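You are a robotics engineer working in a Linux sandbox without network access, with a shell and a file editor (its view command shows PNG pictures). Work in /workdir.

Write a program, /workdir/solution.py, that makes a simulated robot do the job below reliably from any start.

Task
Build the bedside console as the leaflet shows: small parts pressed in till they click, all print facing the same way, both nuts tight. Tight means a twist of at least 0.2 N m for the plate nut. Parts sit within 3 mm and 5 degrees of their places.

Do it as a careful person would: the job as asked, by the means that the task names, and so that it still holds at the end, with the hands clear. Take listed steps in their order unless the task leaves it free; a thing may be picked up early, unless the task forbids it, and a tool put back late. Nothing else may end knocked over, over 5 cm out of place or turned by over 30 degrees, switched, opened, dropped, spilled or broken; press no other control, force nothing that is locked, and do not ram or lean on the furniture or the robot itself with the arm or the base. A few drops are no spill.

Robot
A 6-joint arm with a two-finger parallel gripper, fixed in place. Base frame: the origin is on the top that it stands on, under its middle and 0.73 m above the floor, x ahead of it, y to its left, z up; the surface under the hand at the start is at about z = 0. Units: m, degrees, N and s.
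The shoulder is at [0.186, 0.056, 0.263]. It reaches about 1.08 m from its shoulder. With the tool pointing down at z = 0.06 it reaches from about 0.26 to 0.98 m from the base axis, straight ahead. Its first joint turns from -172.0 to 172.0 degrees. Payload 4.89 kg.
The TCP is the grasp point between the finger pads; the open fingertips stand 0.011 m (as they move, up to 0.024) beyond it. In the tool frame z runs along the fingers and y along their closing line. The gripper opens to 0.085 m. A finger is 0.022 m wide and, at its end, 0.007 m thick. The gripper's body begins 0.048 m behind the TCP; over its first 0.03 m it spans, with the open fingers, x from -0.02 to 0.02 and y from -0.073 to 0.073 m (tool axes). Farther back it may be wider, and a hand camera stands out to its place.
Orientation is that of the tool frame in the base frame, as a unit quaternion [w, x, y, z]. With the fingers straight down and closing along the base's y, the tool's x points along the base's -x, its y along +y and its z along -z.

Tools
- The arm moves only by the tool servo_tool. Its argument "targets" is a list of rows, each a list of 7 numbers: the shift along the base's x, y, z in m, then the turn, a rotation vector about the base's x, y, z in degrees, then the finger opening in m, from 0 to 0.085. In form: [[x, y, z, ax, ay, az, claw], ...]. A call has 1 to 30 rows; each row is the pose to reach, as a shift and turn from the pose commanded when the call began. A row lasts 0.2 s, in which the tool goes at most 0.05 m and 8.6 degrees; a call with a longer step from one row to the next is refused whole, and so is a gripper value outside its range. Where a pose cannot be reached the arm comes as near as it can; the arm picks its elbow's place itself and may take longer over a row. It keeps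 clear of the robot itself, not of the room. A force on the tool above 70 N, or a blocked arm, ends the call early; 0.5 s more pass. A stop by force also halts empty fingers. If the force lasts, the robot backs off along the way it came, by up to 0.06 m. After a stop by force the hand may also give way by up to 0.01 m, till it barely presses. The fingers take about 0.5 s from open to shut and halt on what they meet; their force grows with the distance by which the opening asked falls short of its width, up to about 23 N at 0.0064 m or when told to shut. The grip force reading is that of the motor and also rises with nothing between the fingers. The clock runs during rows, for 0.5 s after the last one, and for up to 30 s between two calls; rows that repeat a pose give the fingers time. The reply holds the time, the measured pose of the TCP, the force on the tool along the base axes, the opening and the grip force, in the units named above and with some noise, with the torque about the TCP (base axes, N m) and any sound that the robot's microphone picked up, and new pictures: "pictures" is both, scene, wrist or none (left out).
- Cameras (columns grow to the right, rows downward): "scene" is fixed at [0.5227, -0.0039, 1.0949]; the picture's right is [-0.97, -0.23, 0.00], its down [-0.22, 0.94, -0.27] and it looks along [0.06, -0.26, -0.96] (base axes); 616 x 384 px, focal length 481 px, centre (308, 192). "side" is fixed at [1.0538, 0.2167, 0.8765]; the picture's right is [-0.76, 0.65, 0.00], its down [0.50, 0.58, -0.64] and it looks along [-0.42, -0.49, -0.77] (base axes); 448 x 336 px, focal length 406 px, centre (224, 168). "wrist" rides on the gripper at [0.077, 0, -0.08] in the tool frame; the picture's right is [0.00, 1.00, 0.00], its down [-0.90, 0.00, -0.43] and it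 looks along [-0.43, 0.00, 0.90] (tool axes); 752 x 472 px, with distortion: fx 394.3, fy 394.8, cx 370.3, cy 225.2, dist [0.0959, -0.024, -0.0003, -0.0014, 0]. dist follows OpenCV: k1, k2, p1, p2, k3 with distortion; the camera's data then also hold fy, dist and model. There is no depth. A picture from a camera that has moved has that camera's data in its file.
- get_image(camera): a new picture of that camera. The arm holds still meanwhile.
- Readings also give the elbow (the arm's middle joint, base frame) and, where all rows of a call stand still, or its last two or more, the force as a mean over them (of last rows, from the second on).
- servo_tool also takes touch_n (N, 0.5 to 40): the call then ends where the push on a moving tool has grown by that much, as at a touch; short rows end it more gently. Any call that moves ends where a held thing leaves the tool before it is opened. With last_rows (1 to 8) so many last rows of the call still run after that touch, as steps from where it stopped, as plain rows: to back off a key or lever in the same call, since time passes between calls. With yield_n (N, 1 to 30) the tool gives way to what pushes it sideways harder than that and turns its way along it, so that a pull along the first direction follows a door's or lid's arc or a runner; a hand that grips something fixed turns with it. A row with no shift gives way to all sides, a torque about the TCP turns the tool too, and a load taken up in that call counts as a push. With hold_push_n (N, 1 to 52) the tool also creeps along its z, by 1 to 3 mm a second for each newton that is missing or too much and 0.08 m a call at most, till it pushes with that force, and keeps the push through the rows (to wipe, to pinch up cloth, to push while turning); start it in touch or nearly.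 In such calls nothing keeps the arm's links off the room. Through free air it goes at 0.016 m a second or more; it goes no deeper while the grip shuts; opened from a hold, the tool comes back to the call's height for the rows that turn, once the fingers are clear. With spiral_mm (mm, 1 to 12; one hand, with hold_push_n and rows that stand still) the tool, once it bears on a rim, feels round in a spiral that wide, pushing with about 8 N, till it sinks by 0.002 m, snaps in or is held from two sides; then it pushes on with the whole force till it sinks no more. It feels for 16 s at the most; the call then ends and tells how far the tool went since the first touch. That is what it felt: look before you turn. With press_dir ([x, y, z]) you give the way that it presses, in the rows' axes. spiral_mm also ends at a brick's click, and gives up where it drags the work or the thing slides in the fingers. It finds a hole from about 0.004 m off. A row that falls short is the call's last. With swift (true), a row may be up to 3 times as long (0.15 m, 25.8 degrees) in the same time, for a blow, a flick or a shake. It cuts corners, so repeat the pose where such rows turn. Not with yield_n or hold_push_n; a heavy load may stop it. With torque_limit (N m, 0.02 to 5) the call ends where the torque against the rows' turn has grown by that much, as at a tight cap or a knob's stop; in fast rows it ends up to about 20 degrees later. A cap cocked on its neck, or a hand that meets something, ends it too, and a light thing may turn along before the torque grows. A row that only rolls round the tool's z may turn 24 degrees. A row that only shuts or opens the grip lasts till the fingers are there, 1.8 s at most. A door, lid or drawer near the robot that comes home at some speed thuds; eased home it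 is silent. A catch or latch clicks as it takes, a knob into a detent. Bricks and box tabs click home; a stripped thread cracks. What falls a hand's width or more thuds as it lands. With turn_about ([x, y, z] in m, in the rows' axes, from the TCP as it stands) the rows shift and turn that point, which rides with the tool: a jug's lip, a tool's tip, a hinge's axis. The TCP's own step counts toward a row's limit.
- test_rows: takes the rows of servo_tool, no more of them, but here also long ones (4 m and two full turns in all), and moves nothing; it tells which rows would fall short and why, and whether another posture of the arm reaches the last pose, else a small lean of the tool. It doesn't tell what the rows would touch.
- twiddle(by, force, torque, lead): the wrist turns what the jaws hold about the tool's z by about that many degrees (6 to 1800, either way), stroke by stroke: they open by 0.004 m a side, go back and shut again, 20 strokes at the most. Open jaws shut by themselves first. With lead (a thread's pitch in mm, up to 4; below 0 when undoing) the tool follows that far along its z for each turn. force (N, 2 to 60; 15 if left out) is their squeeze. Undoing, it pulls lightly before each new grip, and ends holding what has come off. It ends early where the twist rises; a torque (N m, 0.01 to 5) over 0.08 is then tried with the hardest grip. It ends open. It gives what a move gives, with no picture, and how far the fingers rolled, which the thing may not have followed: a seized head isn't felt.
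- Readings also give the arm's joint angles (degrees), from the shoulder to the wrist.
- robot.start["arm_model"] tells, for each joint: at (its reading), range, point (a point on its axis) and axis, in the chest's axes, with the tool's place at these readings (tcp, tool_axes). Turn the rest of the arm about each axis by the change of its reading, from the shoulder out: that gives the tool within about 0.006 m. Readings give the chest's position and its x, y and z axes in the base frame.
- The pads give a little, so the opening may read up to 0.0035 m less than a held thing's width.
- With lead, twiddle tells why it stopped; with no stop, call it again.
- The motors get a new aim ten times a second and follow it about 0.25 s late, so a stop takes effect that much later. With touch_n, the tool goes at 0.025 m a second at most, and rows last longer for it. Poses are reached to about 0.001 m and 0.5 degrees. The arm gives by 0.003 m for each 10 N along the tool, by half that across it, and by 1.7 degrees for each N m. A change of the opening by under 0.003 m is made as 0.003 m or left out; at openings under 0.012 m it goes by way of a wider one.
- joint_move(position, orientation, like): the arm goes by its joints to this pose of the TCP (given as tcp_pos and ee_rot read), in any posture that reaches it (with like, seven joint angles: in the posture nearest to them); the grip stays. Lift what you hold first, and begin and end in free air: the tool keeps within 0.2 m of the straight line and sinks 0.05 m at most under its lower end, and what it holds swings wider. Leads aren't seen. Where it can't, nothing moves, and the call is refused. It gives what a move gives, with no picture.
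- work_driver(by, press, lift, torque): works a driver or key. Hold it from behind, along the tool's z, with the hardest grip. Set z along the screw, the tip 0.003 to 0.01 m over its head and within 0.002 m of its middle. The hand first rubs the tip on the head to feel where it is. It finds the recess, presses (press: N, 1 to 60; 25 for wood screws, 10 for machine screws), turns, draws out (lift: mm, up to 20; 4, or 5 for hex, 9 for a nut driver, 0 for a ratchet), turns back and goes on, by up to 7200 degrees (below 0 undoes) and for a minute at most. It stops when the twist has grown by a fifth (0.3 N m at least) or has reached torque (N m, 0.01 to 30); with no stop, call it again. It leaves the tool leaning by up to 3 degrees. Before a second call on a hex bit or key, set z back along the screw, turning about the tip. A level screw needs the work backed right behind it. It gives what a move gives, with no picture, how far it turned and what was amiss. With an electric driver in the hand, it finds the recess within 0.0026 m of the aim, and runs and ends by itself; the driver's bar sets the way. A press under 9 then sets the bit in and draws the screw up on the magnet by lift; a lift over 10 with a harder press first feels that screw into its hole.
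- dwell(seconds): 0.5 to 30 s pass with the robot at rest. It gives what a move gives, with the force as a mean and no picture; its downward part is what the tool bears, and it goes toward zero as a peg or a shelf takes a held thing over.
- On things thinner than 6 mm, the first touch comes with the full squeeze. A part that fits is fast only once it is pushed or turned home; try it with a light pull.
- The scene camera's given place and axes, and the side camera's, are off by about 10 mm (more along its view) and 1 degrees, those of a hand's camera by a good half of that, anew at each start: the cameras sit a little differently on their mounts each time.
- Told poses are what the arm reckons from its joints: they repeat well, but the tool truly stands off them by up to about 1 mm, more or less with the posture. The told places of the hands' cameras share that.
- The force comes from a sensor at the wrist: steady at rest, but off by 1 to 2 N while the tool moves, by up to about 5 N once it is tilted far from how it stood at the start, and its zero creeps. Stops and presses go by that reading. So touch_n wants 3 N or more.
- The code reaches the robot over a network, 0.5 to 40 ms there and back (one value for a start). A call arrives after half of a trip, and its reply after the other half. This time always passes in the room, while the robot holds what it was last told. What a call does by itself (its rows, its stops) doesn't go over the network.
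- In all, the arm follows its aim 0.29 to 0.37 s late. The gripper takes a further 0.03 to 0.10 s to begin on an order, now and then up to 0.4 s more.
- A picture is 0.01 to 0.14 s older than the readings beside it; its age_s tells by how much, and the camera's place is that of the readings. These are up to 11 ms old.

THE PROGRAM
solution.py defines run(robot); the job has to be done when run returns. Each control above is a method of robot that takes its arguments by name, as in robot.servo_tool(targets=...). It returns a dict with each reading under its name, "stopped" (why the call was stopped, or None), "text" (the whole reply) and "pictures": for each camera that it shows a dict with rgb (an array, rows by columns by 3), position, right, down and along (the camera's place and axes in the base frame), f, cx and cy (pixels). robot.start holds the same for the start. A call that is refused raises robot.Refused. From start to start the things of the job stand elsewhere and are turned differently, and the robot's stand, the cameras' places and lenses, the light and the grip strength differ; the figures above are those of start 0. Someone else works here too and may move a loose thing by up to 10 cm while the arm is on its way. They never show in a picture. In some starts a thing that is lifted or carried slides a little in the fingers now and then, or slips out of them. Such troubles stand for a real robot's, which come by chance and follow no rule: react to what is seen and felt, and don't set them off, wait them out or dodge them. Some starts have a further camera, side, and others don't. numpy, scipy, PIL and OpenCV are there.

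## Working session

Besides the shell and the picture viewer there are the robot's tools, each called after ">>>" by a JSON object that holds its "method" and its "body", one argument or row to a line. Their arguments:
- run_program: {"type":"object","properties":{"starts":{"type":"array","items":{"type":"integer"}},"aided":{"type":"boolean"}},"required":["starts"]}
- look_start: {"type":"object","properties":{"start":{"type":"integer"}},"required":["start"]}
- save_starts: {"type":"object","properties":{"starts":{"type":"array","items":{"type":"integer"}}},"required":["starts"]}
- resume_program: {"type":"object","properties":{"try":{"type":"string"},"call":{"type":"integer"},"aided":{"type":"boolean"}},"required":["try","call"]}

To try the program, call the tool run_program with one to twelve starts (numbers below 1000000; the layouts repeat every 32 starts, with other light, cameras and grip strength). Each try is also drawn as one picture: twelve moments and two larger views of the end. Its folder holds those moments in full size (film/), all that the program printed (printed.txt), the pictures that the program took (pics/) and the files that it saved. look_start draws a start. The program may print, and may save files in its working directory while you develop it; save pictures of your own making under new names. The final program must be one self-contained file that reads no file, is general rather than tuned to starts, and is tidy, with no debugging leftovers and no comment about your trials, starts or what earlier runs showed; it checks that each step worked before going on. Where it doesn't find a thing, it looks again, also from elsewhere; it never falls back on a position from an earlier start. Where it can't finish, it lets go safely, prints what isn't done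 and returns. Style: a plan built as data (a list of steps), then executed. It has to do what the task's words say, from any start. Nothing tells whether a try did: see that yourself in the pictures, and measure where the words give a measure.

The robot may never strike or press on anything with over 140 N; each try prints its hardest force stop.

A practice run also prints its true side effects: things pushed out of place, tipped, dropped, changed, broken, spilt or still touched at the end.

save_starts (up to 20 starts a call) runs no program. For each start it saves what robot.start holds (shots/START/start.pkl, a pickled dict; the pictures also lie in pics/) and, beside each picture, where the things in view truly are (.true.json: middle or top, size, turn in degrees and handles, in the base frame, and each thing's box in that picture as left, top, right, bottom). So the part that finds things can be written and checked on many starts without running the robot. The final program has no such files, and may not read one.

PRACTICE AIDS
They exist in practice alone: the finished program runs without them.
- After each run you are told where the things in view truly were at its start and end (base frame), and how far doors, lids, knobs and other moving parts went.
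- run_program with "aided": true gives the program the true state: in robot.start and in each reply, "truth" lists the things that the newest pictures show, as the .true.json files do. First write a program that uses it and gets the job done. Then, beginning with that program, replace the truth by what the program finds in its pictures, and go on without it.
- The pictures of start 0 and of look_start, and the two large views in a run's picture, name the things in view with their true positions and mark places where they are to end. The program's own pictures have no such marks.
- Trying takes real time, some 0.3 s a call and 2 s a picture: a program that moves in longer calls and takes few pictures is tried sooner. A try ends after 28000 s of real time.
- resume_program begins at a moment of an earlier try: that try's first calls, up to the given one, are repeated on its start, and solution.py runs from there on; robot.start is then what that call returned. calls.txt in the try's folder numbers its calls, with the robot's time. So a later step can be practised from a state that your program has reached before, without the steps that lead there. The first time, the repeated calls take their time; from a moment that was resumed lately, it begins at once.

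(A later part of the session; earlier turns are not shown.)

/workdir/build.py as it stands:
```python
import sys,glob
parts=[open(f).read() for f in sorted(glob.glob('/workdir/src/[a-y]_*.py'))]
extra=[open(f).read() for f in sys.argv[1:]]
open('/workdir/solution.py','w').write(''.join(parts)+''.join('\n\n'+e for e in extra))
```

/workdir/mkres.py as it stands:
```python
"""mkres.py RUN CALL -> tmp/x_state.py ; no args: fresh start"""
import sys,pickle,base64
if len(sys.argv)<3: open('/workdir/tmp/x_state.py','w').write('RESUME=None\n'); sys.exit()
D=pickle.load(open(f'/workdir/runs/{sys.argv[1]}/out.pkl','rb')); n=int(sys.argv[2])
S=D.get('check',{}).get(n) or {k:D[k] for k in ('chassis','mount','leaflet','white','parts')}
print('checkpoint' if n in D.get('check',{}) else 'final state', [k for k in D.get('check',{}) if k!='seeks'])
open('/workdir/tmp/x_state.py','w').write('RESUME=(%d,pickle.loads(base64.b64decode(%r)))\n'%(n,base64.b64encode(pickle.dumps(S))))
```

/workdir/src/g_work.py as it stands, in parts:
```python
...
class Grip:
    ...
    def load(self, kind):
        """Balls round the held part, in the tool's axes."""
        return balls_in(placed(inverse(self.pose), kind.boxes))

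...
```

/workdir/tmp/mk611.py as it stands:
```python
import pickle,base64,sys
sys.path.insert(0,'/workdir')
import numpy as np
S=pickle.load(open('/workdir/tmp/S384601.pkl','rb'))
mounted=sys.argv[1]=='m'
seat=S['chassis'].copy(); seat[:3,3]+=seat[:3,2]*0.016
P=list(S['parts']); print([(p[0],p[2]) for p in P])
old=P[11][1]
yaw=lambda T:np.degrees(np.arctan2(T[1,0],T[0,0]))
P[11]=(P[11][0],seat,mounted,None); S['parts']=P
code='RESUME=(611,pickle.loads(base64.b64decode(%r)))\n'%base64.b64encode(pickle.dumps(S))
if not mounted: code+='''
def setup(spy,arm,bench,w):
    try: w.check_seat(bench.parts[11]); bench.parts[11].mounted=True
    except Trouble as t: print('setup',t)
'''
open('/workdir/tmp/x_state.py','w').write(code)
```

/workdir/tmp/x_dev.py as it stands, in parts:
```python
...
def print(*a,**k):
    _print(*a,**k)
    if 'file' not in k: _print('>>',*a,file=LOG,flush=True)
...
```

```bash
cd /workdir; cut -c1-200 runs/040_start384601/log.txt | grep -v '\[0.08\]' | head -60; python3 tmp/mk611.py m; python3 build.py tmp/x_dev.py tmp/x_state.py
```

```text
  lies False 0.75 [1.1, -5.2, 4.6, 4.1, 0.0, -0.1] ([-0.4, -5.4, -5.5], 0.1, 'tilt', 0, 4) [0.41, 0.75, 0.64]
>> setup the teak surround does not lie on its seat
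== teak surround 618 1031.2
  search #618 ['teak surround']
  console 0.59 1383 [ 0.5 -2.  -0.3]
  console 0.48 1356 [0.2 1.  0.5]
  console 0.59 1383 [ 0.5 -1.9 -0.4]
  seek #635 teak surround True [(0.77, 94, 4), (0.76, 93, 4), (0.77, 90, 4)] ([-1.4, 0.8, -1.6], 0.0, 'tilt', 4, 4) at [0.5, -3.4, 19.9]
  review #639 0.66 [] ([-3.1, 1.1, -1.6], -0.1, 'tilt', 4, 4)
  grasp #642 True slant 4 w 0.0095 0.0099 grip N 24.4
   #645 [4] t 1079.7 z 0.0369 F [0.1, -0.7, 0.9] Tz -0.08 w 0.0099 stopped in row 7: touch
  moved aside True
  search #648 ['teak surround']
  seek #660 teak surround True [(0.71, 93, 1), (0.7, 93, 1), (0.7, 93, 1)] ([-1.3, 0.9, -0.5], 0.2, 'tilt', 0, 0) at [-62.0, -179.4, 0.0]
  review #664 0.78 [] ([-2.0, 1.2, -0.5], 0.1, 'tilt', 0, 0)
  grasp #667 True slant 0 w 0.0095 0.0099 grip N 24.9
  console 0.58 368 [ 0.7 -0.1  0.2]
   #673 [5] t 1130.2 z 0.0568 F [-0.8, 0.4, -3.3] Tz -0.01 w 0.0099 stopped in row 15: touch
  sunk to 2.5
   #674 [8] t 1131.7 z 0.054 F [-5.3, 2.6, 4.4] Tz -0.05 w 0.0099 
  release [ 0.7  0.4 -0.1] Tz -0.05
  lies True 0.69 [-0.1, 0.4, -0.2, -0.2, 0.0, 0.2] ([-0.9, 1.6, -0.5], -0.2, 'tilt', 0, 0) [0.69, 0.69]
== face plate 686 1149.9
  search #686 []
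  console 0.63 1435 [-0.3 -0.2  0.2]
  console 0.63 1435 [-0.3 -0.2  0.2]
  console 0.63 1435 [-0.3 -0.2  0.2]
  review #697 0.81 [] ([-1.2, 0.8, -0.5], 0.1, 'tilt', 0, 0)
  grasp #700 True slant 0 w 0.008 0.0079 grip N 24.7
   #702 [4] t 1176.8 z 0.0316 F [0.6, -1.7, -1.5] Tz -0.02 w 0.0079 stopped in row 1: touch
  release [ 0.5  0.5 -0.4] Tz -0.02
  slid True
  search #705 []
  console 0.64 1445 [-0.  -0.1  0.2]
  console 0.64 1445 [-0.  -0.1  0.2]
  console 0.64 1445 [-0.  -0.1  0.2]
  lies True 0.72 [-0.1, 0.5, -0.3, -0.1, 0.1, 0.2] ([-0.9, 1.6, -0.5], -0.2, 'tilt', 0, 0) [0.72, 0.72]
  review #723 0.83 [('dimmer ', 0.79)] ([-1.5, 0.1, -0.5], 0.3, 'tilt', 0, 0)
  grasp #726 True slant 0 w 0.008 0.0079 grip N 24.8
  console 0.0 0 [0. 0. 0.]
   #732 [5] t 1227.3 z 0.0738 F [-0.2, 0.0, -3.9] Tz -0.04 w 0.0079 stopped in row 8: touch
  sunk to -0.3
  release [-0.1  0.1 -0.3] Tz -0.04
  lies True 0.73 [0.5, 0.4, -0.1, -0.3, 0.0, -0.1] ([0.1, 0.6, -0.5], -0.2, 'tilt', 0, 0) [0.73, 0.73, 0.73, 0.73]
== dimmer cap 742 1242.5
  review #746 0.78 [] ([-1.2, 1.1, -1.0], 0.3, 'tilt', 0, 0)
  grasp #749 True slant 0 w 0.03 0.0297 grip N 24.4
  console 0.65 325 [0.4 0.1 0.3]
  sunk to 10.1
   #759 [28, 3] t 1274.7 z 0.0739 F [-0.6, 0.5, -0.4] Tz -0.02 w 0.0297 went: [0.0006, -0.0003, -0.0045] | heard: snap | stopped in row 1: sank
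  release [-0.5  0.4 -4.4] Tz -0.02
== plate nut 762 1278.5
  review #767 0.73 [] ([-0.3, 0.7, -0.5], -0.3, 'tilt', 0, 0)
  grasp #770 True slant 0 w 0.027 0.0268 grip N 24.9
  console 0.56 275 [ 0.7  0.  -0.2]
   #776 [4] t 1305.3 z 0.083 F [1.0, -0.1, -2.3] Tz 0.0 w 0.026 stopped in row 5: touch
  sunk to 11.4
   #777 [8, 3] t 1311.9 z 0.0825 F [1.2, -0.5, -0.5] Tz 0.0 w 0.026 went: [-0.0002, 0.0001, -0.0005] | stopped in row 1: sank
   #781 [3] t 1323.0 z 0.0681 F [0.5, -0.1, 0.1] Tz -0.01 w 0.0356 stopped in row 5: touch
  level 0.3
[('fuse', True), ('block battery', True), ('relay', True), ('relay', True), ('clock module', True), ('charging module', True), ('white switch', True), ('blue switch', True), ('red switch', True), ('green switch', True), ('dimmer module', True), ('teak surround', False), ('face plate', False), ('dimmer cap', False), ('plate nut', False), ('plate nut', False)]
```

>>> {"method": "resume_program", "body": {
  "try": "038_start384601",
  "call": 611,
  "aided": true
}}

```text
start 384601: the program ran to its end; ended at 1654 s after 320 calls; force stops 0; side effects: none; picture: runs/041_start384601/film.png
truly, at the start (base frame, m): teak surround middle [0.787, -0.239, 0.013], turned -90.0 degrees; face plate middle [0.275, -0.163, 0.012], turned -85.0 degrees; block battery middle [0.868, -0.032, 0.009], turned -25.0 degrees; relay middle [0.433, -0.343, 0.012], turned 36.0 degrees; relay middle [0.592, -0.132, 0.012], turned 48.0 degrees; fuse middle [0.803, 0.014, 0.012], turned 114.0 degrees; clock module middle [0.664, -0.361, 0.018], turned -15.0 degrees; charging module middle [0.542, -0.371, 0.018], turned 147.0 degrees; dimmer module middle [0.493, -0.038, 0.022], turned -139.0 degrees; white switch middle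 [0.743, 0.014, 0.019], turned 63.0 degrees; blue switch middle [0.654, -0.078, 0.019], turned 71.0 degrees; red switch middle [0.562, -0.081, 0.019], turned -100.0 degrees; green switch middle [0.63, 0.019, 0.019], turned -94.0 degrees; dimmer cap middle [0.407, -0.09, 0.009], turned 88.0 degrees; plate nut middle [0.17, -0.372, 0.01], turned -32.0 degrees; plate nut middle [0.272, -0.364, 0.01], turned -151.0 degrees
truly, at the end (base frame, m): teak surround middle [0.548, -0.228, 0.029], turned 180.0 degrees; face plate middle [0.548, -0.227, 0.054], turned 179.0 degrees; block battery middle [0.536, -0.263, 0.025], turned -180.0 degrees; relay middle [0.492, -0.262, 0.028], turned 1.0 degrees; relay middle [0.463, -0.262, 0.028], turned 0.0 degrees; fuse middle [0.448, -0.194, 0.027], turned 0.0 degrees; clock module middle [0.631, -0.263, 0.034], turned 179.0 degrees; charging module middle [0.58, -0.263, 0.034], turned -180.0 degrees; dimmer module middle [0.494, -0.194, 0.038], turned 180.0 degrees; white switch middle [0.649, -0.196, 0.035], turned -180.0 degrees; blue switch middle [0.613, -0.195, 0.035], turned 179.0 degrees; red switch middle [0.577, -0.195, 0.035], turned 179.0 degrees; green switch middle [0.541, -0.195, 0.035], turned 180.0 degrees; dimmer cap middle [0.494, -0.194, 0.059], turned 98.0 degrees; plate nut middle [0.675, -0.229, 0.055], turned 178.0 degrees; plate nut middle [0.421, -0.227, 0.055], turned 67.0 degrees
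face plate: the teak surround does not lie on its seat
teak surround: stopped in row 5: the held thing left the tool; the commanded pose is now the measured one
DONE
calls 931 1654.2 470
```

```bash
cd /workdir; cut -c1-170 runs/041_start384601/log.txt | grep -v -E '\[0.08\]|console' | head -40; python3 mkres.py; python3 build.py tmp/x_dev.py tmp/x_state.py
```

```text
== face plate 611 1020.0
  search #611 []
  review #622 0.82 [] ([-1.2, 0.9, -0.5], 0.1, 'tilt', 0, 0)
  grasp #627 True slant 0 w 0.008 0.0079 grip N 24.9
   #629 [4] t 1049.1 z 0.0311 F [0.7, -1.1, -0.9] Tz 0.01 w 0.0079 stopped in row 1: touch
  release [ 0.1 -0.2 -1.2] Tz 0.01
  slid True
  search #632 []
  lies False 0.77 [0.3, -3.1, 4.4, 4.0, 0.1, 0.2] ([-0.9, -3.2, -5.5], -0.2, 'tilt', 0, 4) [0.38, 0.77]
>> face plate: the teak surround does not lie on its seat
== teak surround 646 1072.7
  search #646 ['teak surround']
  seek #663 teak surround True [(0.76, 93, 4), (0.77, 92, 4), (0.76, 92, 4)] ([-1.3, 0.7, -1.6], 0.0, 'tilt', 4, 4) at [0.4, -3.1, 19.9]
  review #667 0.65 [] ([-2.9, 0.9, -1.6], -0.1, 'tilt', 4, 4)
  grasp #670 True slant 4 w 0.0095 0.0099 grip N 25.1
   #672 [] t 1116.5 z 0.13 F [0.3, -0.5, -1.3] Tz -0.02 w 0.0 stopped in row 5: the held thing left the tool
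>> teak surround: stopped in row 5: the held thing left the tool; the commanded pose is now the measured one
  search #675 ['teak surround']
  seek #686 teak surround True [(0.76, 93, 2), (0.76, 93, 2), (0.76, 93, 2)] ([-1.1, 0.6, -1.7], 0.6, 'tilt', 2, 2) at [0.6, 1.7, 19.7]
  lies False 0.74 [0.3, 1.6, 4.5, -1.2, -1.3, 0.8] ([-0.9, 2.8, -5.5], -0.2, 'tilt', 0, 2) [0.49, 0.74, 0.69, 0.67]
  review #698 0.7 [] ([-3.9, 1.0, -1.7], 0.5, 'tilt', 2, 2)
  grasp #701 True slant 2 w 0.0095 0.0099 grip N 25.2
   #706 [5] t 1177.9 z 0.0556 F [-0.9, 0.5, -0.5] Tz -0.01 w 0.0099 stopped in row 15: touch
  sunk to 1.8
   #707 [8] t 1179.4 z 0.0553 F [-5.7, 2.0, 7.6] Tz 0.0 w 0.0099 
  release [1.4 0.2 1.2] Tz 0.03
  lies True 0.72 [0.5, -0.1, -0.3, -0.1, 0.1, 0.3] ([-0.9, 0.8, -0.5], -0.2, 'tilt', 0, 0) [0.72, 0.72, 0.69]
== face plate 718 1196.3
  search #718 []
  lies True 0.73 [0.3, 0.1, -0.5, -0.1, 0.0, 0.3] ([-0.9, 0.8, -0.5], -0.2, 'tilt', 0, 0) [0.73, 0.73]
  review #736 0.81 [('dimmer ', 0.8)] ([-0.7, 0.5, -0.5], 0.3, 'tilt', 0, 0)
  grasp #740 True slant 0 w 0.008 0.0079 grip N 24.4
   #748 [5] t 1247.8 z 0.0738 F [0.5, -0.1, -3.9] Tz -0.04 w 0.0079 stopped in row 8: touch
  sunk to -0.3
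  release [-0.2 -0.2 -0.3] Tz -0.04
  lies True 0.73 [0.2, -0.0, -0.2, -0.3, 0.1, -0.0] ([-0.9, 0.8, -0.5], -0.2, 'tilt', 0, 0) [0.73, 0.73, 0.73, 0.55]
== dimmer cap 758 1263.2
  review #762 0.67 [] ([-1.0, 0.3, -1.0], 0.3, 'tilt', 0, 0)
  grasp #765 True slant 0 w 0.03 0.0299 grip N 24.8
  sunk to 10.3
```

>>> {"method": "run_program", "body": {
  "starts": [97,100,103,106,110,113,117,122],
  "aided": true
}}

```text
start 97: the program ran to its end; ended at 1176 s after 604 calls; force stops 0; side effects: none; picture: runs/042_start97/film.png
truly, at the start (base frame, m): teak surround middle [0.862, -0.354, 0.013], turned -89.0 degrees; face plate middle [0.357, -0.361, 0.012], turned -87.0 degrees; block battery middle [0.99, -0.305, 0.009], turned -75.0 degrees; relay middle [0.562, -0.477, 0.012], turned -148.0 degrees; relay middle [0.478, -0.437, 0.012], turned -83.0 degrees; fuse middle [0.99, -0.378, 0.012], turned 69.0 degrees; clock module middle [0.728, -0.471, 0.018], turned 114.0 degrees; charging module middle [0.622, -0.448, 0.018], turned 74.0 degrees; dimmer module middle [0.478, -0.196, 0.022], turned -61.0 degrees; white switch middle [0.753, -0.036, 0.019], turned 32.0 degrees; blue switch middle [0.743, -0.198, 0.019], turned 5.0 degrees; red switch middle [0.601, -0.19, 0.019], turned -65.0 degrees; green switch middle [0.701, -0.146, 0.019], turned 75.0 degrees; dimmer cap middle [0.435, -0.04, 0.009], turned 95.0 degrees; plate nut middle [0.127, -0.3, 0.01], turned -114.0 degrees; plate nut middle [0.226, -0.525, 0.01], turned -69.0 degrees
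truly, at the end (base frame, m): teak surround middle [0.598, -0.33, 0.029], turned 180.0 degrees; face plate middle [0.599, -0.329, 0.054], turned 180.0 degrees; block battery middle [0.586, -0.364, 0.025], turned -180.0 degrees; relay middle [0.542, -0.364, 0.028], turned -180.0 degrees; relay middle [0.513, -0.364, 0.028], turned 1.0 degrees; fuse middle [0.498, -0.296, 0.027], turned 0.0 degrees; clock module middle [0.681, -0.365, 0.034], turned 179.0 degrees; charging module middle [0.63, -0.364, 0.034], turned -180.0 degrees; dimmer module middle [0.544, -0.296, 0.038], turned -90.0 degrees; white switch middle [0.699, -0.296, 0.036], turned 180.0 degrees; blue switch middle [0.663, -0.297, 0.035], turned 180.0 degrees; red switch middle [0.627, -0.296, 0.035], turned 180.0 degrees; green switch middle [0.591, -0.296, 0.035], turned -180.0 degrees; dimmer cap middle [0.544, -0.296, 0.059], turned 97.0 degrees; plate nut middle [0.725, -0.33, 0.055], turned 100.0 degrees; plate nut middle [0.471, -0.329, 0.055], turned -27.0 degrees
block battery: the fingers did not close on it as they should
teak surround: the fingers met something on their way down
DONE
calls 604 1176.1 974

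start 100: the program ran to its end; ended at 1170 s after 606 calls; force stops 0; side effects: none; picture: runs/042_start100/film.png
truly, at the start (base frame, m): teak surround middle [0.882, -0.355, 0.013], turned -87.0 degrees; face plate middle [0.324, -0.343, 0.012], turned -95.0 degrees; block battery middle [0.838, -0.081, 0.009], turned -148.0 degrees; relay middle [0.522, -0.45, 0.012], turned -47.0 degrees; relay middle [0.536, -0.235, 0.012], turned -101.0 degrees; fuse middle [0.983, -0.253, 0.012], turned 96.0 degrees; clock module middle [0.74, -0.445, 0.018], turned -158.0 degrees; charging module middle [0.587, -0.487, 0.018], turned -140.0 degrees; dimmer module middle [0.57, -0.115, 0.022], turned -38.0 degrees; white switch middle [0.641, -0.213, 0.019], turned 162.0 degrees; blue switch middle [0.465, -0.173, 0.019], turned -175.0 degrees; red switch middle [0.465, -0.067, 0.019], turned -120.0 degrees; green switch middle [0.75, -0.208, 0.019], turned 75.0 degrees; dimmer cap middle [0.645, -0.139, 0.009], turned -6.0 degrees; plate nut middle [0.462, -0.469, 0.01], turned 98.0 degrees; plate nut middle [0.174, -0.313, 0.01], turned -22.0 degrees
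truly, at the end (base frame, m): teak surround middle [0.601, -0.33, 0.029], turned 0.0 degrees; face plate middle [0.601, -0.329, 0.054], turned 179.0 degrees; block battery middle [0.589, -0.364, 0.025], turned 179.0 degrees; relay middle [0.516, -0.364, 0.028], turned -1.0 degrees; relay middle [0.545, -0.364, 0.028], turned 179.0 degrees; fuse middle [0.501, -0.296, 0.027], turned 0.0 degrees; clock module middle [0.683, -0.365, 0.034], turned 179.0 degrees; charging module middle [0.633, -0.365, 0.034], turned 180.0 degrees; dimmer module middle [0.547, -0.296, 0.038], turned -90.0 degrees; white switch middle [0.702, -0.297, 0.035], turned 180.0 degrees; blue switch middle [0.666, -0.297, 0.035], turned 180.0 degrees; red switch middle [0.63, -0.297, 0.035], turned 179.0 degrees; green switch middle [0.594, -0.296, 0.035], turned -180.0 degrees; dimmer cap middle [0.547, -0.296, 0.059], turned -8.0 degrees; plate nut middle [0.728, -0.33, 0.055], turned -45.0 degrees; plate nut middle [0.474, -0.329, 0.055], turned 156.0 degrees
relay: the fingers did not close on it as they should
face plate: it does not go down on its seat
DONE
calls 606 1170.1 1027

start 103: the program ran to its end; ended at 1236 s after 678 calls; force stops 0; side effects: none; picture: runs/042_start103/film.png
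truly, at the start (base frame, m): teak surround middle [0.829, -0.296, 0.013], turned 94.0 degrees; face plate middle [0.264, -0.301, 0.012], turned -88.0 degrees; block battery middle [0.943, -0.305, 0.009], turned 106.0 degrees; relay middle [0.547, -0.439, 0.012], turned -57.0 degrees; relay middle [0.493, -0.384, 0.012], turned -137.0 degrees; fuse middle [0.753, -0.056, 0.012], turned 107.0 degrees; clock module middle [0.699, -0.388, 0.018], turned -169.0 degrees; charging module middle [0.706, -0.449, 0.018], turned -94.0 degrees; dimmer module middle [0.595, -0.145, 0.022], turned -120.0 degrees; white switch middle [0.671, -0.126, 0.019], turned -170.0 degrees; blue switch middle [0.544, -0.033, 0.019], turned -99.0 degrees; red switch middle [0.473, -0.051, 0.019], turned 8.0 degrees; green switch middle [0.629, -0.03, 0.019], turned 108.0 degrees; dimmer cap middle [0.413, -0.157, 0.009], turned -54.0 degrees; plate nut middle [0.193, -0.514, 0.01], turned -151.0 degrees; plate nut middle [0.4, -0.024, 0.01], turned -168.0 degrees
truly, at the end (base frame, m): teak surround middle [0.55, -0.28, 0.029], turned 0.0 degrees; face plate middle [0.55, -0.279, 0.054], turned 180.0 degrees; block battery middle [0.538, -0.315, 0.025], turned -180.0 degrees; relay middle [0.494, -0.315, 0.028], turned 0.0 degrees; relay middle [0.465, -0.315, 0.028], turned 180.0 degrees; fuse middle [0.45, -0.247, 0.027], turned 0.0 degrees; clock module middle [0.633, -0.315, 0.034], turned 180.0 degrees; charging module middle [0.582, -0.315, 0.034], turned -180.0 degrees; dimmer module middle [0.496, -0.247, 0.038], turned -179.0 degrees; white switch middle [0.651, -0.247, 0.035], turned -180.0 degrees; blue switch middle [0.615, -0.247, 0.035], turned -180.0 degrees; red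 switch middle [0.579, -0.247, 0.035], turned -180.0 degrees; green switch middle [0.543, -0.247, 0.035], turned -179.0 degrees; dimmer cap middle [0.496, -0.247, 0.059], turned -50.0 degrees; plate nut middle [0.423, -0.28, 0.055], turned -62.0 degrees; plate nut middle [0.677, -0.28, 0.055], turned 111.0 degrees
green switch: the fingers did not close on it as they should
teak surround: it does not go down on its seat
plate nut: the plate nut does not lie on its seat
DONE
calls 678 1235.6 1023

start 106: the program ran to its end; ended at 1269 s after 698 calls; force stops 0; side effects: none; picture: runs/042_start106/film.png
truly, at the start (base frame, m): teak surround middle [0.884, -0.265, 0.013], turned -73.0 degrees; face plate middle [0.347, -0.238, 0.012], turned -94.0 degrees; block battery middle [0.984, -0.476, 0.009], turned -97.0 degrees; relay middle [0.632, -0.463, 0.012], turned 146.0 degrees; relay middle [0.456, -0.488, 0.012], turned 113.0 degrees; fuse middle [1.015, -0.256, 0.012], turned -78.0 degrees; clock module middle [0.752, -0.477, 0.018], turned -84.0 degrees; charging module middle [0.87, -0.542, 0.018], turned -46.0 degrees; dimmer module middle [0.64, -0.164, 0.022], turned 107.0 degrees; white switch middle [0.529, -0.491, 0.019], turned -59.0 degrees; blue switch middle [0.915, -0.476, 0.019], turned 81.0 degrees; red switch middle [0.538, -0.14, 0.019], turned -37.0 degrees; green switch middle [0.664, -0.103, 0.019], turned -83.0 degrees; dimmer cap middle [0.299, -0.472, 0.009], turned -78.0 degrees; plate nut middle [0.276, -0.593, 0.01], turned -34.0 degrees; plate nut middle [0.185, -0.319, 0.01], turned -105.0 degrees
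truly, at the end (base frame, m): teak surround middle [0.599, -0.329, 0.029], turned -180.0 degrees; face plate middle [0.599, -0.329, 0.054], turned -180.0 degrees; block battery middle [0.587, -0.364, 0.025], turned -180.0 degrees; relay middle [0.514, -0.364, 0.028], turned -179.0 degrees; relay middle [0.543, -0.364, 0.028], turned -180.0 degrees; fuse middle [0.499, -0.296, 0.027], turned -180.0 degrees; clock module middle [0.682, -0.364, 0.034], turned -180.0 degrees; charging module middle [0.631, -0.364, 0.034], turned -180.0 degrees; dimmer module middle [0.545, -0.296, 0.038], turned -179.0 degrees; white switch middle [0.7, -0.296, 0.035], turned -179.0 degrees; blue switch middle [0.664, -0.296, 0.035], turned -180.0 degrees; red switch middle [0.628, -0.296, 0.035], turned -179.0 degrees; green switch middle [0.592, -0.296, 0.035], turned -180.0 degrees; dimmer cap middle [0.545, -0.296, 0.059], turned -32.0 degrees; plate nut middle [0.472, -0.329, 0.055], turned -177.0 degrees; plate nut middle [0.726, -0.329, 0.055], turned 114.0 degrees
red switch: the fingers did not close on it as they should
dimmer module: stopped in row 6: the held thing left the tool; the commanded pose is now the measured one
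face plate: the face plate does not lie on its seat
DONE
calls 698 1268.6 1083

start 110: the program ran to its end; ended at 1086 s after 546 calls; force stops 0; side effects: none; picture: runs/042_start110/film.png
truly, at the start (base frame, m): teak surround middle [0.857, -0.343, 0.013], turned -87.0 degrees; face plate middle [0.343, -0.334, 0.012], turned -96.0 degrees; block battery middle [0.843, -0.148, 0.009], turned -116.0 degrees; relay middle [0.483, -0.474, 0.012], turned 111.0 degrees; relay middle [0.355, -0.579, 0.012], turned -91.0 degrees; fuse middle [0.728, -0.179, 0.012], turned -41.0 degrees; clock module middle [0.652, -0.494, 0.018], turned -175.0 degrees; charging module middle [0.565, -0.443, 0.018], turned -8.0 degrees; dimmer module middle [0.487, -0.021, 0.022], turned 178.0 degrees; white switch middle [0.488, -0.221, 0.019], turned -135.0 degrees; blue switch middle [1.0, -0.305, 0.019], turned -90.0 degrees; red switch middle [0.51, -0.119, 0.019], turned -156.0 degrees; green switch middle [0.663, -0.173, 0.019], turned 119.0 degrees; dimmer cap middle [0.775, -0.135, 0.009], turned 100.0 degrees; plate nut middle [0.156, -0.331, 0.01], turned 5.0 degrees; plate nut middle [0.155, -0.469, 0.01], turned -110.0 degrees
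truly, at the end (base frame, m): teak surround middle [0.6, -0.328, 0.029], turned 0.0 degrees; face plate middle [0.599, -0.328, 0.054], turned 180.0 degrees; block battery middle [0.588, -0.363, 0.025], turned -180.0 degrees; relay middle [0.544, -0.363, 0.028], turned 180.0 degrees; relay middle [0.515, -0.363, 0.028], turned 0.0 degrees; fuse middle [0.5, -0.295, 0.027], turned 0.0 degrees; clock module middle [0.683, -0.364, 0.034], turned 180.0 degrees; charging module middle [0.632, -0.363, 0.034], turned -180.0 degrees; dimmer module middle [0.546, -0.295, 0.038], turned 90.0 degrees; white switch middle [0.701, -0.296, 0.035], turned -180.0 degrees; blue switch middle [0.665, -0.295, 0.035], turned -180.0 degrees; red switch middle [0.629, -0.295, 0.035], turned -179.0 degrees; green switch middle [0.593, -0.295, 0.035], turned -180.0 degrees; dimmer cap middle [0.546, -0.295, 0.059], turned 56.0 degrees; plate nut middle [0.727, -0.329, 0.055], turned -131.0 degrees; plate nut middle [0.473, -0.328, 0.055], turned 115.0 degrees
DONE
calls 546 1085.6 892

start 113: the program ran to its end; ended at 1054 s after 575 calls; force stops 0; side effects: none; picture: runs/042_start113/film.png
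truly, at the start (base frame, m): teak surround middle [0.873, -0.289, 0.013], turned -86.0 degrees; face plate middle [0.295, -0.354, 0.012], turned -88.0 degrees; block battery middle [1.022, -0.373, 0.009], turned 148.0 degrees; relay middle [0.421, -0.435, 0.012], turned 79.0 degrees; relay middle [0.506, -0.465, 0.012], turned -98.0 degrees; fuse middle [0.979, -0.238, 0.012], turned -58.0 degrees; clock module middle [0.656, -0.483, 0.018], turned -29.0 degrees; charging module middle [0.586, -0.475, 0.018], turned 43.0 degrees; dimmer module middle [0.683, -0.093, 0.022], turned 57.0 degrees; white switch middle [0.59, -0.18, 0.019], turned -9.0 degrees; blue switch middle [0.505, -0.157, 0.019], turned -93.0 degrees; red switch middle [0.493, -0.219, 0.019], turned 49.0 degrees; green switch middle [0.74, -0.211, 0.019], turned 100.0 degrees; dimmer cap middle [0.681, -0.172, 0.009], turned 113.0 degrees; plate nut middle [0.379, -0.094, 0.01], turned -82.0 degrees; plate nut middle [0.144, -0.459, 0.01], turned -75.0 degrees
truly, at the end (base frame, m): teak surround middle [0.6, -0.33, 0.029], turned 0.0 degrees; face plate middle [0.601, -0.331, 0.054], turned -180.0 degrees; block battery middle [0.588, -0.365, 0.025], turned -180.0 degrees; relay middle [0.515, -0.365, 0.028], turned -180.0 degrees; relay middle [0.544, -0.365, 0.028], turned 0.0 degrees; fuse middle [0.5, -0.297, 0.027], turned 0.0 degrees; clock module middle [0.683, -0.365, 0.034], turned 179.0 degrees; charging module middle [0.632, -0.365, 0.034], turned -180.0 degrees; dimmer module middle [0.546, -0.297, 0.038], turned 0.0 degrees; white switch middle [0.701, -0.297, 0.035], turned -179.0 degrees; blue switch middle [0.665, -0.297, 0.035], turned -179.0 degrees; red switch middle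 [0.629, -0.297, 0.035], turned -179.0 degrees; green switch middle [0.593, -0.297, 0.035], turned -180.0 degrees; dimmer cap middle [0.546, -0.297, 0.059], turned 116.0 degrees; plate nut middle [0.473, -0.33, 0.055], turned -177.0 degrees; plate nut middle [0.727, -0.33, 0.055], turned 139.0 degrees
clock module: things are not where they were
DONE
calls 575 1053.6 903

start 117: the program ran to its end; ended at 1098 s after 597 calls; force stops 0; side effects: none; picture: runs/042_start117/film.png
truly, at the start (base frame, m): teak surround middle [0.857, -0.349, 0.013], turned -95.0 degrees; face plate middle [0.296, -0.36, 0.012], turned -94.0 degrees; block battery middle [0.961, -0.537, 0.009], turned 10.0 degrees; relay middle [0.541, -0.472, 0.012], turned 15.0 degrees; relay middle [0.662, -0.441, 0.012], turned -3.0 degrees; fuse middle [0.993, -0.331, 0.012], turned 166.0 degrees; clock module middle [0.623, -0.181, 0.018], turned 100.0 degrees; charging module middle [0.409, -0.374, 0.018], turned -15.0 degrees; dimmer module middle [0.627, -0.095, 0.022], turned 82.0 degrees; white switch middle [0.726, -0.222, 0.019], turned -105.0 degrees; blue switch middle [1.023, -0.253, 0.019], turned 64.0 degrees; red switch middle [0.834, -0.12, 0.019], turned 152.0 degrees; green switch middle [0.568, -0.169, 0.019], turned 83.0 degrees; dimmer cap middle [0.521, -0.117, 0.009], turned -117.0 degrees; plate nut middle [0.441, -0.199, 0.01], turned 97.0 degrees; plate nut middle [0.152, -0.455, 0.01], turned 128.0 degrees
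truly, at the end (base frame, m): teak surround middle [0.599, -0.329, 0.029], turned 0.0 degrees; face plate middle [0.599, -0.33, 0.054], turned 180.0 degrees; block battery middle [0.587, -0.364, 0.025], turned -179.0 degrees; relay middle [0.514, -0.364, 0.028], turned 0.0 degrees; relay middle [0.543, -0.364, 0.028], turned 0.0 degrees; fuse middle [0.499, -0.296, 0.027], turned -180.0 degrees; clock module middle [0.682, -0.365, 0.034], turned 180.0 degrees; charging module middle [0.631, -0.365, 0.034], turned 180.0 degrees; dimmer module middle [0.545, -0.296, 0.038], turned 1.0 degrees; white switch middle [0.7, -0.297, 0.035], turned -180.0 degrees; blue switch middle [0.664, -0.297, 0.035], turned -180.0 degrees; red switch middle [0.628, -0.297, 0.035], turned 180.0 degrees; green switch middle [0.592, -0.296, 0.035], turned 180.0 degrees; dimmer cap middle [0.545, -0.296, 0.059], turned -120.0 degrees; plate nut middle [0.472, -0.329, 0.055], turned 3.0 degrees; plate nut middle [0.726, -0.33, 0.055], turned -11.0 degrees
DONE
calls 597 1098.2 910

start 122: the program ran to its end; ended at 1158 s after 621 calls; force stops 0; side effects: none; picture: runs/042_start122/film.png
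truly, at the start (base frame, m): teak surround middle [0.652, 0.549, 0.013], turned -26.0 degrees; face plate middle [0.288, -0.044, 0.012], turned -50.0 degrees; block battery middle [0.817, 0.244, 0.009], turned -47.0 degrees; relay middle [0.525, 0.048, 0.012], turned 126.0 degrees; relay middle [0.563, 0.016, 0.012], turned -173.0 degrees; fuse middle [0.523, 0.35, 0.012], turned 59.0 degrees; clock module middle [0.64, 0.117, 0.018], turned -128.0 degrees; charging module middle [0.759, 0.331, 0.018], turned -5.0 degrees; dimmer module middle [0.294, 0.119, 0.022], turned -119.0 degrees; white switch middle [0.622, 0.353, 0.019], turned 54.0 degrees; blue switch middle [0.436, 0.329, 0.019], turned -80.0 degrees; red switch middle [0.505, 0.397, 0.019], turned -16.0 degrees; green switch middle [0.375, 0.355, 0.019], turned -77.0 degrees; dimmer cap middle [0.395, 0.275, 0.009], turned -151.0 degrees; plate nut middle [0.139, 0.269, 0.01], turned 44.0 degrees; plate nut middle [0.244, -0.253, 0.01], turned 25.0 degrees
truly, at the end (base frame, m): teak surround middle [0.482, 0.156, 0.029], turned -135.0 degrees; face plate middle [0.482, 0.157, 0.054], turned -135.0 degrees; block battery middle [0.498, 0.123, 0.025], turned -135.0 degrees; relay middle [0.446, 0.071, 0.028], turned 45.0 degrees; relay middle [0.467, 0.092, 0.028], turned -135.0 degrees; fuse middle [0.388, 0.109, 0.027], turned 45.0 degrees; clock module middle [0.565, 0.19, 0.034], turned -135.0 degrees; charging module middle [0.529, 0.154, 0.034], turned -135.0 degrees; dimmer module middle [0.42, 0.141, 0.038], turned 136.0 degrees; white switch middle [0.53, 0.251, 0.035], turned -134.0 degrees; blue switch middle [0.504, 0.226, 0.035], turned -134.0 degrees; red switch middle [0.479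, 0.2, 0.035], turned -135.0 degrees; green switch middle [0.453, 0.175, 0.035], turned -135.0 degrees; dimmer cap middle [0.42, 0.141, 0.059], turned 170.0 degrees; plate nut middle [0.392, 0.067, 0.055], turned -135.0 degrees; plate nut middle [0.572, 0.246, 0.055], turned -55.0 degrees
clock module: things are not where they were
dimmer module: stopped in row 5: the held thing left the tool; the commanded pose is now the measured one
DONE
calls 621 1158.1 953
```

```bash
cd /workdir; for f in runs/042_*/log.txt; do awk -v f=$f '/^== teak/{p=1; print "--",f} p' $f | grep -E '^--|^== (teak|face)|sunk|\[8, 2\]|\[8\]|lies|>>|tightened' | awk '/^== dimmer cap/{q=1} 1' | grep -v 'sunk to 1[01]\.' | cut -c1-170; done
```

```text
-- runs/042_start100/log.txt
== teak surround 328 572.4
  sunk to -0.3
  lies True 0.73 [0.7, -0.5, -0.1, -0.1, 0.1, -0.1] ([0.9, -0.4, -0.9], -0.3, 'tilt', 0, 0) [0.73, 0.73]
== face plate 350 608.9
   #376 [8] t 651.9 z 0.0806 F [-0.8, 0.4, 3.8] Tz 0.09 w 0.008 
   #378 [8, 2] t 669.6 z 0.0796 F [-13.6, 6.6, 7.8] Tz 0.54 w 0.0085 went: [-0.0003, -0.0009, -0.0009]
   #380 [8, 2] t 687.6 z 0.0782 F [2.3, 7.2, 3.9] Tz 0.62 w 0.0092 went: [-0.0008, -0.0001, -0.0012]
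>> face plate: it does not go down on its seat
  lies True 0.76 [0.6, -0.6, -0.0, 0.0, 0.1, -0.2] ([0.9, 0.6, -0.9], -0.3, 'tilt', 0, 0) [0.76, 0.76]
  sunk to 0.5
  lies True 0.74 [-0.4, 0.1, -0.1, -0.0, -0.0, -0.4] ([0.9, -0.4, -0.9], -0.3, 'tilt', 0, 0) [0.73, 0.73, 0.73, 0.61, 0.74]
  tightened 0.33
  lies True 0.67 [-0.6, 0.3, 0.4, 0.0, -0.2, 5.2] ([0.4, -0.9, -0.9], -0.3, 'tilt', 0, 0) [0.67]
  tightened 0.34
  lies True 0.67 [-0.6, -0.4, 0.3, 0.2, -0.9, -3.0] ([0.4, -0.8, -0.9], -0.3, 'tilt', 0, 0) [0.67]
>> DONE
>> calls 606 1170.1 1027
-- runs/042_start103/log.txt
== teak surround 318 565.2
  sunk to 6.3
   #332 [8] t 591.9 z 0.0581 F [-4.7, 2.4, 5.6] Tz 0.02 w 0.0101 
   #334 [8, 2] t 598.1 z 0.0581 F [0.6, -0.2, 1.1] Tz -0.01 w 0.0101 went: [-0.0012, 0.0009, -0.0002] | stopped in row 1: sank
   #335 [8, 2] t 603.1 z 0.0576 F [0.6, 0.3, 0.3] Tz 0.05 w 0.0101 went: [0.0011, -0.0008, -0.0002] | stopped in row 1: sank
>> teak surround: it does not go down on its seat
  sunk to 0.3
  lies True 0.78 [-0.3, 1.3, -0.0, -0.2, -0.0, 0.1] ([-0.3, -0.3, -0.8], -0.0, 'tilt', 0, 0) [0.78, 0.77, 0.62]
== face plate 385 685.6
  sunk to -0.1
  lies True 0.8 [-1.1, 0.6, 0.0, -0.1, -0.0, -0.0] ([-1.3, -0.3, -0.8], -0.0, 'tilt', 0, 0) [0.8, 0.8, 0.8]
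  tightened 0.32
  lies False 0.37 [-0.2, 0.9, 0.1, -0.0, 0.0, 1.8] ([-0.8, -0.3, -0.8], -0.0, 'tilt', 0, 0) [0.37]
>> plate nut: the plate nut does not lie on its seat
  tightened 0.35
  lies True 0.71 [0.4, 0.4, 0.0, 0.2, -0.4, -3.3] ([-0.8, -1.3, -0.8], -0.0, 'tilt', 0, 0) [0.71]
  tightened 0.33
  lies True 0.71 [0.5, -0.9, 0.3, 0.0, -0.5, -0.9] ([0.2, -1.3, -0.8], -0.0, 'tilt', 0, 0) [0.71]
>> DONE
>> calls 678 1235.6 1023
-- runs/042_start106/log.txt
== teak surround 411 698.7
  sunk to -0.5
  lies True 0.76 [0.1, -0.0, -0.3, 0.3, -0.1, 0.2] ([-0.8, -0.5, -0.1], 0.1, 'tilt', 0, 0) [0.76, 0.76]
== face plate 434 739.0
  sunk to 2.5
   #457 [8] t 778.0 z 0.0766 F [0.4, -0.6, 3.2] Tz 0.01 w 0.008 
  lies False 0.67 [1.0, -0.6, 1.7, -0.0, 0.5, 0.2] ([0.2, -1.5, -2.1], 0.1, 'tilt', 0, 1) [0.67, 0.67, 0.67, 0.67]
>> face plate: the face plate does not lie on its seat
  lies True 0.69 [0.8, -0.6, 1.6, 0.0, 0.5, 0.2] ([0.2, -1.5, -2.1], 0.1, 'tilt', 0, 1) [0.68, 0.69, 0.68]
  tightened 0.36
  lies True 0.64 [-0.1, -0.4, 0.5, 0.1, 0.1, 5.0] ([-0.3, -1.2, -0.1], 0.1, 'tilt', 0, 0) [0.64]
  tightened 0.09
  tightened 0.34
  lies True 0.63 [0.5, -1.6, 0.0, 0.2, -0.8, -0.5] ([0.7, -1.8, -0.1], 0.1, 'tilt', 0, 0) [0.63]
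>> DONE
>> calls 698 1268.6 1083
-- runs/042_start110/log.txt
== teak surround 305 552.4
  sunk to -0.4
  lies True 0.73 [0.6, 0.6, -0.2, 0.0, 0.1, -0.1] ([-0.9, 0.2, -1.6], -0.0, 'tilt', 0, 0) [0.73, 0.73]
== face plate 327 589.0
  sunk to 0.2
  lies True 0.74 [0.4, -1.0, 0.1, -0.4, -0.1, 0.0] ([0.1, 0.2, -1.6], -0.0, 'tilt', 0, 0) [0.73, 0.74, 0.54]
  tightened 0.31
  lies True 0.64 [-1.3, -0.5, -0.3, 0.3, 0.0, 3.2] ([-1.4, 0.2, -1.6], -0.0, 'tilt', 0, 0) [0.64]
  tightened 0.32
  lies True 0.61 [-0.8, -1.9, -0.1, -0.3, -0.5, -4.9] ([-0.4, -0.7, -1.6], -0.0, 'tilt', 0, 0) [0.61]
>> DONE
>> calls 546 1085.6 892
-- runs/042_start113/log.txt
== teak surround 338 570.4
  sunk to 0.1
  lies True 0.83 [-0.2, -0.5, -0.1, 0.0, -0.0, 0.0] ([0.3, -1.1, -0.7], 0.1, 'tilt', 0, 0) [0.83, 0.83]
== face plate 364 610.8
  sunk to 8.3
   #387 [8] t 650.6 z 0.0757 F [-2.8, -0.2, -1.9] Tz 0.03 w 0.0079 
  lies True 0.79 [-1.1, 0.6, -0.0, 0.1, 0.0, 0.1] ([-0.7, -0.1, -0.7], 0.1, 'tilt', 0, 0) [0.79, 0.79, 0.79, 0.56]
  tightened 0.3
  lies True 0.7 [-0.2, 0.7, -0.0, 0.4, -0.1, -6.3] ([-0.2, -0.9, -0.7], 0.1, 'tilt', 0, 0) [0.7]
  tightened 0.34
  lies True 0.66 [0.2, 0.0, -0.3, 0.6, -0.4, -3.7] ([0.8, -1.3, -0.7], 0.1, 'tilt', 0, 0) [0.66]
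>> DONE
>> calls 575 1053.6 903
-- runs/042_start117/log.txt
== teak surround 356 607.1
  sunk to 0.6
  lies True 0.8 [-0.5, 0.2, -0.1, -0.1, 0.0, -0.1] ([0.2, -0.1, -0.2], -0.1, 'tilt', 0, 0) [0.8, 0.8]
== face plate 386 650.8
  sunk to 0.4
  lies True 0.73 [0.3, 0.4, 0.2, 0.1, 0.0, 0.1] ([0.2, -0.1, -0.2], -0.1, 'tilt', 0, 0) [0.73, 0.73, 0.52, 0.73]
  tightened 0.31
  lies True 0.66 [-0.1, -0.2, -0.3, 0.3, -0.2, -4.7] ([-0.3, -0.3, -0.2], -0.1, 'tilt', 0, 0) [0.66]
  tightened 0.34
  lies True 0.66 [1.8, -0.6, -0.0, 0.3, -0.7, -4.0] ([0.7, -0.9, -0.2], -0.1, 'tilt', 0, 0) [0.66]
>> DONE
>> calls 597 1098.2 910
-- runs/042_start122/log.txt
== teak surround 351 621.6
  sunk to 2.7
   #370 [8] t 660.5 z 0.0547 F [-3.3, -3.3, 5.2] Tz 0.25 w 0.01 
  lies True 0.73 [-1.3, 0.5, 0.2, 0.2, -0.0, -0.1] ([0.7, -0.2, -1.0], -0.1, 'tilt', 0, 0) [0.73, 0.73, 0.69]
== face plate 381 673.7
  lies True 0.73 [-1.4, 0.8, 0.1, 0.2, -0.0, -0.1] ([0.7, -0.2, -1.0], -0.1, 'tilt', 0, 0) [0.73, 0.72, 0.7]
  sunk to 13.6
   #431 [8] t 752.9 z 0.0834 F [-3.0, -2.1, -0.4] Tz 0.01 w 0.0079 
   #433 [8, 2] t 757.1 z 0.0731 F [0.6, 0.6, -1.6] Tz -0.01 w 0.0079 went: [-0.001, -0.0001, -0.0054] | stopped in row 1: sank
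  lies True 0.75 [-1.2, 0.5, 0.6, -0.2, 0.0, 0.3] ([0.7, -0.2, -1.0], -0.1, 'tilt', 0, 0) [0.75, 0.75, 0.75, 0.75, 0.75]
  sunk to 9.9
  tightened 0.41
  lies True 0.64 [-0.5, 0.9, 0.7, 0.4, 0.5, 8.1] ([1.4, -1.0, -1.0], -0.1, 'tilt', 0, 0) [0.64]
  tightened 0.38
  lies True 0.67 [-0.5, 0.1, 0.7, 0.4, 0.1, -2.1] ([1.0, -0.4, -1.0], -0.1, 'tilt', 0, 0) [0.67]
>> DONE
>> calls 621 1158.1 953
-- runs/042_start97/log.txt
== teak surround 335 629.4
>> teak surround: the fingers met something on their way down
  sunk to 0.8
  lies True 0.79 [0.4, 0.3, -0.0, 0.0, -0.0, 0.1] ([-0.1, 1.0, -1.1], 0.1, 'tilt', 0, 0) [0.79, 0.79]
== face plate 381 704.5
  sunk to -0.1
  lies True 0.78 [-0.1, 0.0, -0.0, -0.0, -0.1, 0.2] ([-1.1, -0.0, -1.1], 0.1, 'tilt', 0, 0) [0.78, 0.78, 0.78, 0.78, 0.78]
  tightened 0.35
  lies True 0.62 [0.4, -0.2, -0.0, 0.2, -0.0, 7.9] ([-0.6, 0.2, -1.1], 0.1, 'tilt', 0, 0) [0.62]
  tightened 0.33
  lies True 0.67 [1.1, -2.9, 0.1, 0.0, -1.0, 0.2] ([1.4, -1.2, -1.1], 0.1, 'tilt', 0, 0) [0.67]
>> DONE
>> calls 604 1176.1 974
```

```bash
cd /workdir; grep -n -B12 -A22 'lies False' runs/042_start103/log.txt | cut -c1-170 | grep -v '\[0.08\]'; grep -A3 '#457' runs/042_start106/log.txt | cut -c1-150; python3 - <<'E'
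import pickle,cv2,numpy as np
D=pickle.load(open('/workdir/runs/042_start103/out.pkl','rb'))
q=[o for o in D['out'] if o['tag']=='plate nut lies']
print([o['n'] for o in q])
ims=[cv2.imdecode(o['pictures']['wrist']['rgb'],1)[...,::-1] for o in q]
ims=[cv2.resize(i,(564,354)) for i in ims][:6]
while len(ims)%2: ims.append(0*ims[0])
cv2.imwrite('/workdir/tmp/m1.png',np.vstack([np.hstack(ims[k:k+2]) for k in range(0,len(ims),2)]))
E
```

```text
138-   #458 [3] t 821.7 z 0.0679 F [-0.1, -0.5, 2.0] Tz 0.0 w 0.0356 stopped in row 5: touch
139-  level 0.4
147-  tightened 0.32
148-  release [-0.4  0.   7.4] Tz 0.32
149:  lies False 0.37 [-0.2, 0.9, 0.1, -0.0, 0.0, 1.8] ([-0.8, -0.3, -0.8], -0.0, 'tilt', 0, 0) [0.37]
150->> plate nut: the plate nut does not lie on its seat
151-  search #519 ['plate nut']
152-  console 0.8 937 [-0.1  0.5  0.1]
153-  console 0.74 937 [-0.4 -0.2  0. ]
154-  console 0.74 937 [-0.4 -0.2  0. ]
155-  seek #548 plate nut True [(0.7, 37, 0), (0.69, 37, 0), (0.51, 16, 101)] ([-0.7, -1.1, -0.6], -0.1, 'tilt', 0, 0) at [-126.6, 0.9, 45.1]
156-  review #553 0.73 [] ([-0.7, -1.1, -0.6], -0.1, 'tilt', 0, 0)
157-  grasp #556 True slant 0 w 0.027 0.0268 grip N 24.6
158-   #557 [5] t 1017.3 z 0.0717 F [-0.2, 1.0, 1.1] Tz 0.01 w 0.0268 stopped in row 3: touch
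159-   #558 [5] t 1018.3 z 0.0717 F [-0.8, 1.8, 0.8] Tz 0.06 w 0.0268 stopped in row 3: touch
160-  is fast
161-   #564 [3] t 1024.8 z 0.0678 F [1.3, -0.2, 0.9] Tz 0.02 w 0.036 stopped in row 5: touch
162-  level 0.4
164-  tightened 0.35
165-  release [-0.1  0.4  7.1] Tz 0.35
166-  lies True 0.71 [0.4, 0.4, 0.0, 0.2, -0.4, -3.3] ([-0.8, -1.3, -0.8], -0.0, 'tilt', 0, 0) [0.71]
167-== plate nut 588 1055.6
168-  review #593 0.73 [] ([-0.3, -1.6, -0.8], -0.2, 'tilt', 0, 0)
169-  grasp #596 True slant 0 w 0.027 0.0265 grip N 24.9
170-  console 0.68 79 [ 0.3  0.7 -0.4]
171-  sunk to 11.1
   #457 [8] t 778.0 z 0.0766 F [0.4, -0.6, 3.2] Tz 0.01 w 0.008 
  release [-0.4  0.1  2.1] Tz 0.01
  lies False 0.67 [1.0, -0.6, 1.7, -0.0, 0.5, 0.2] ([0.2, -1.5, -2.1], 0.1, 'tilt', 0, 1) [0.67, 0.67, 0.67, 0.67]
>> face plate: the face plate does not lie on its seat
[516, 519, 523, 526, 585, 588, 675, 678]
```

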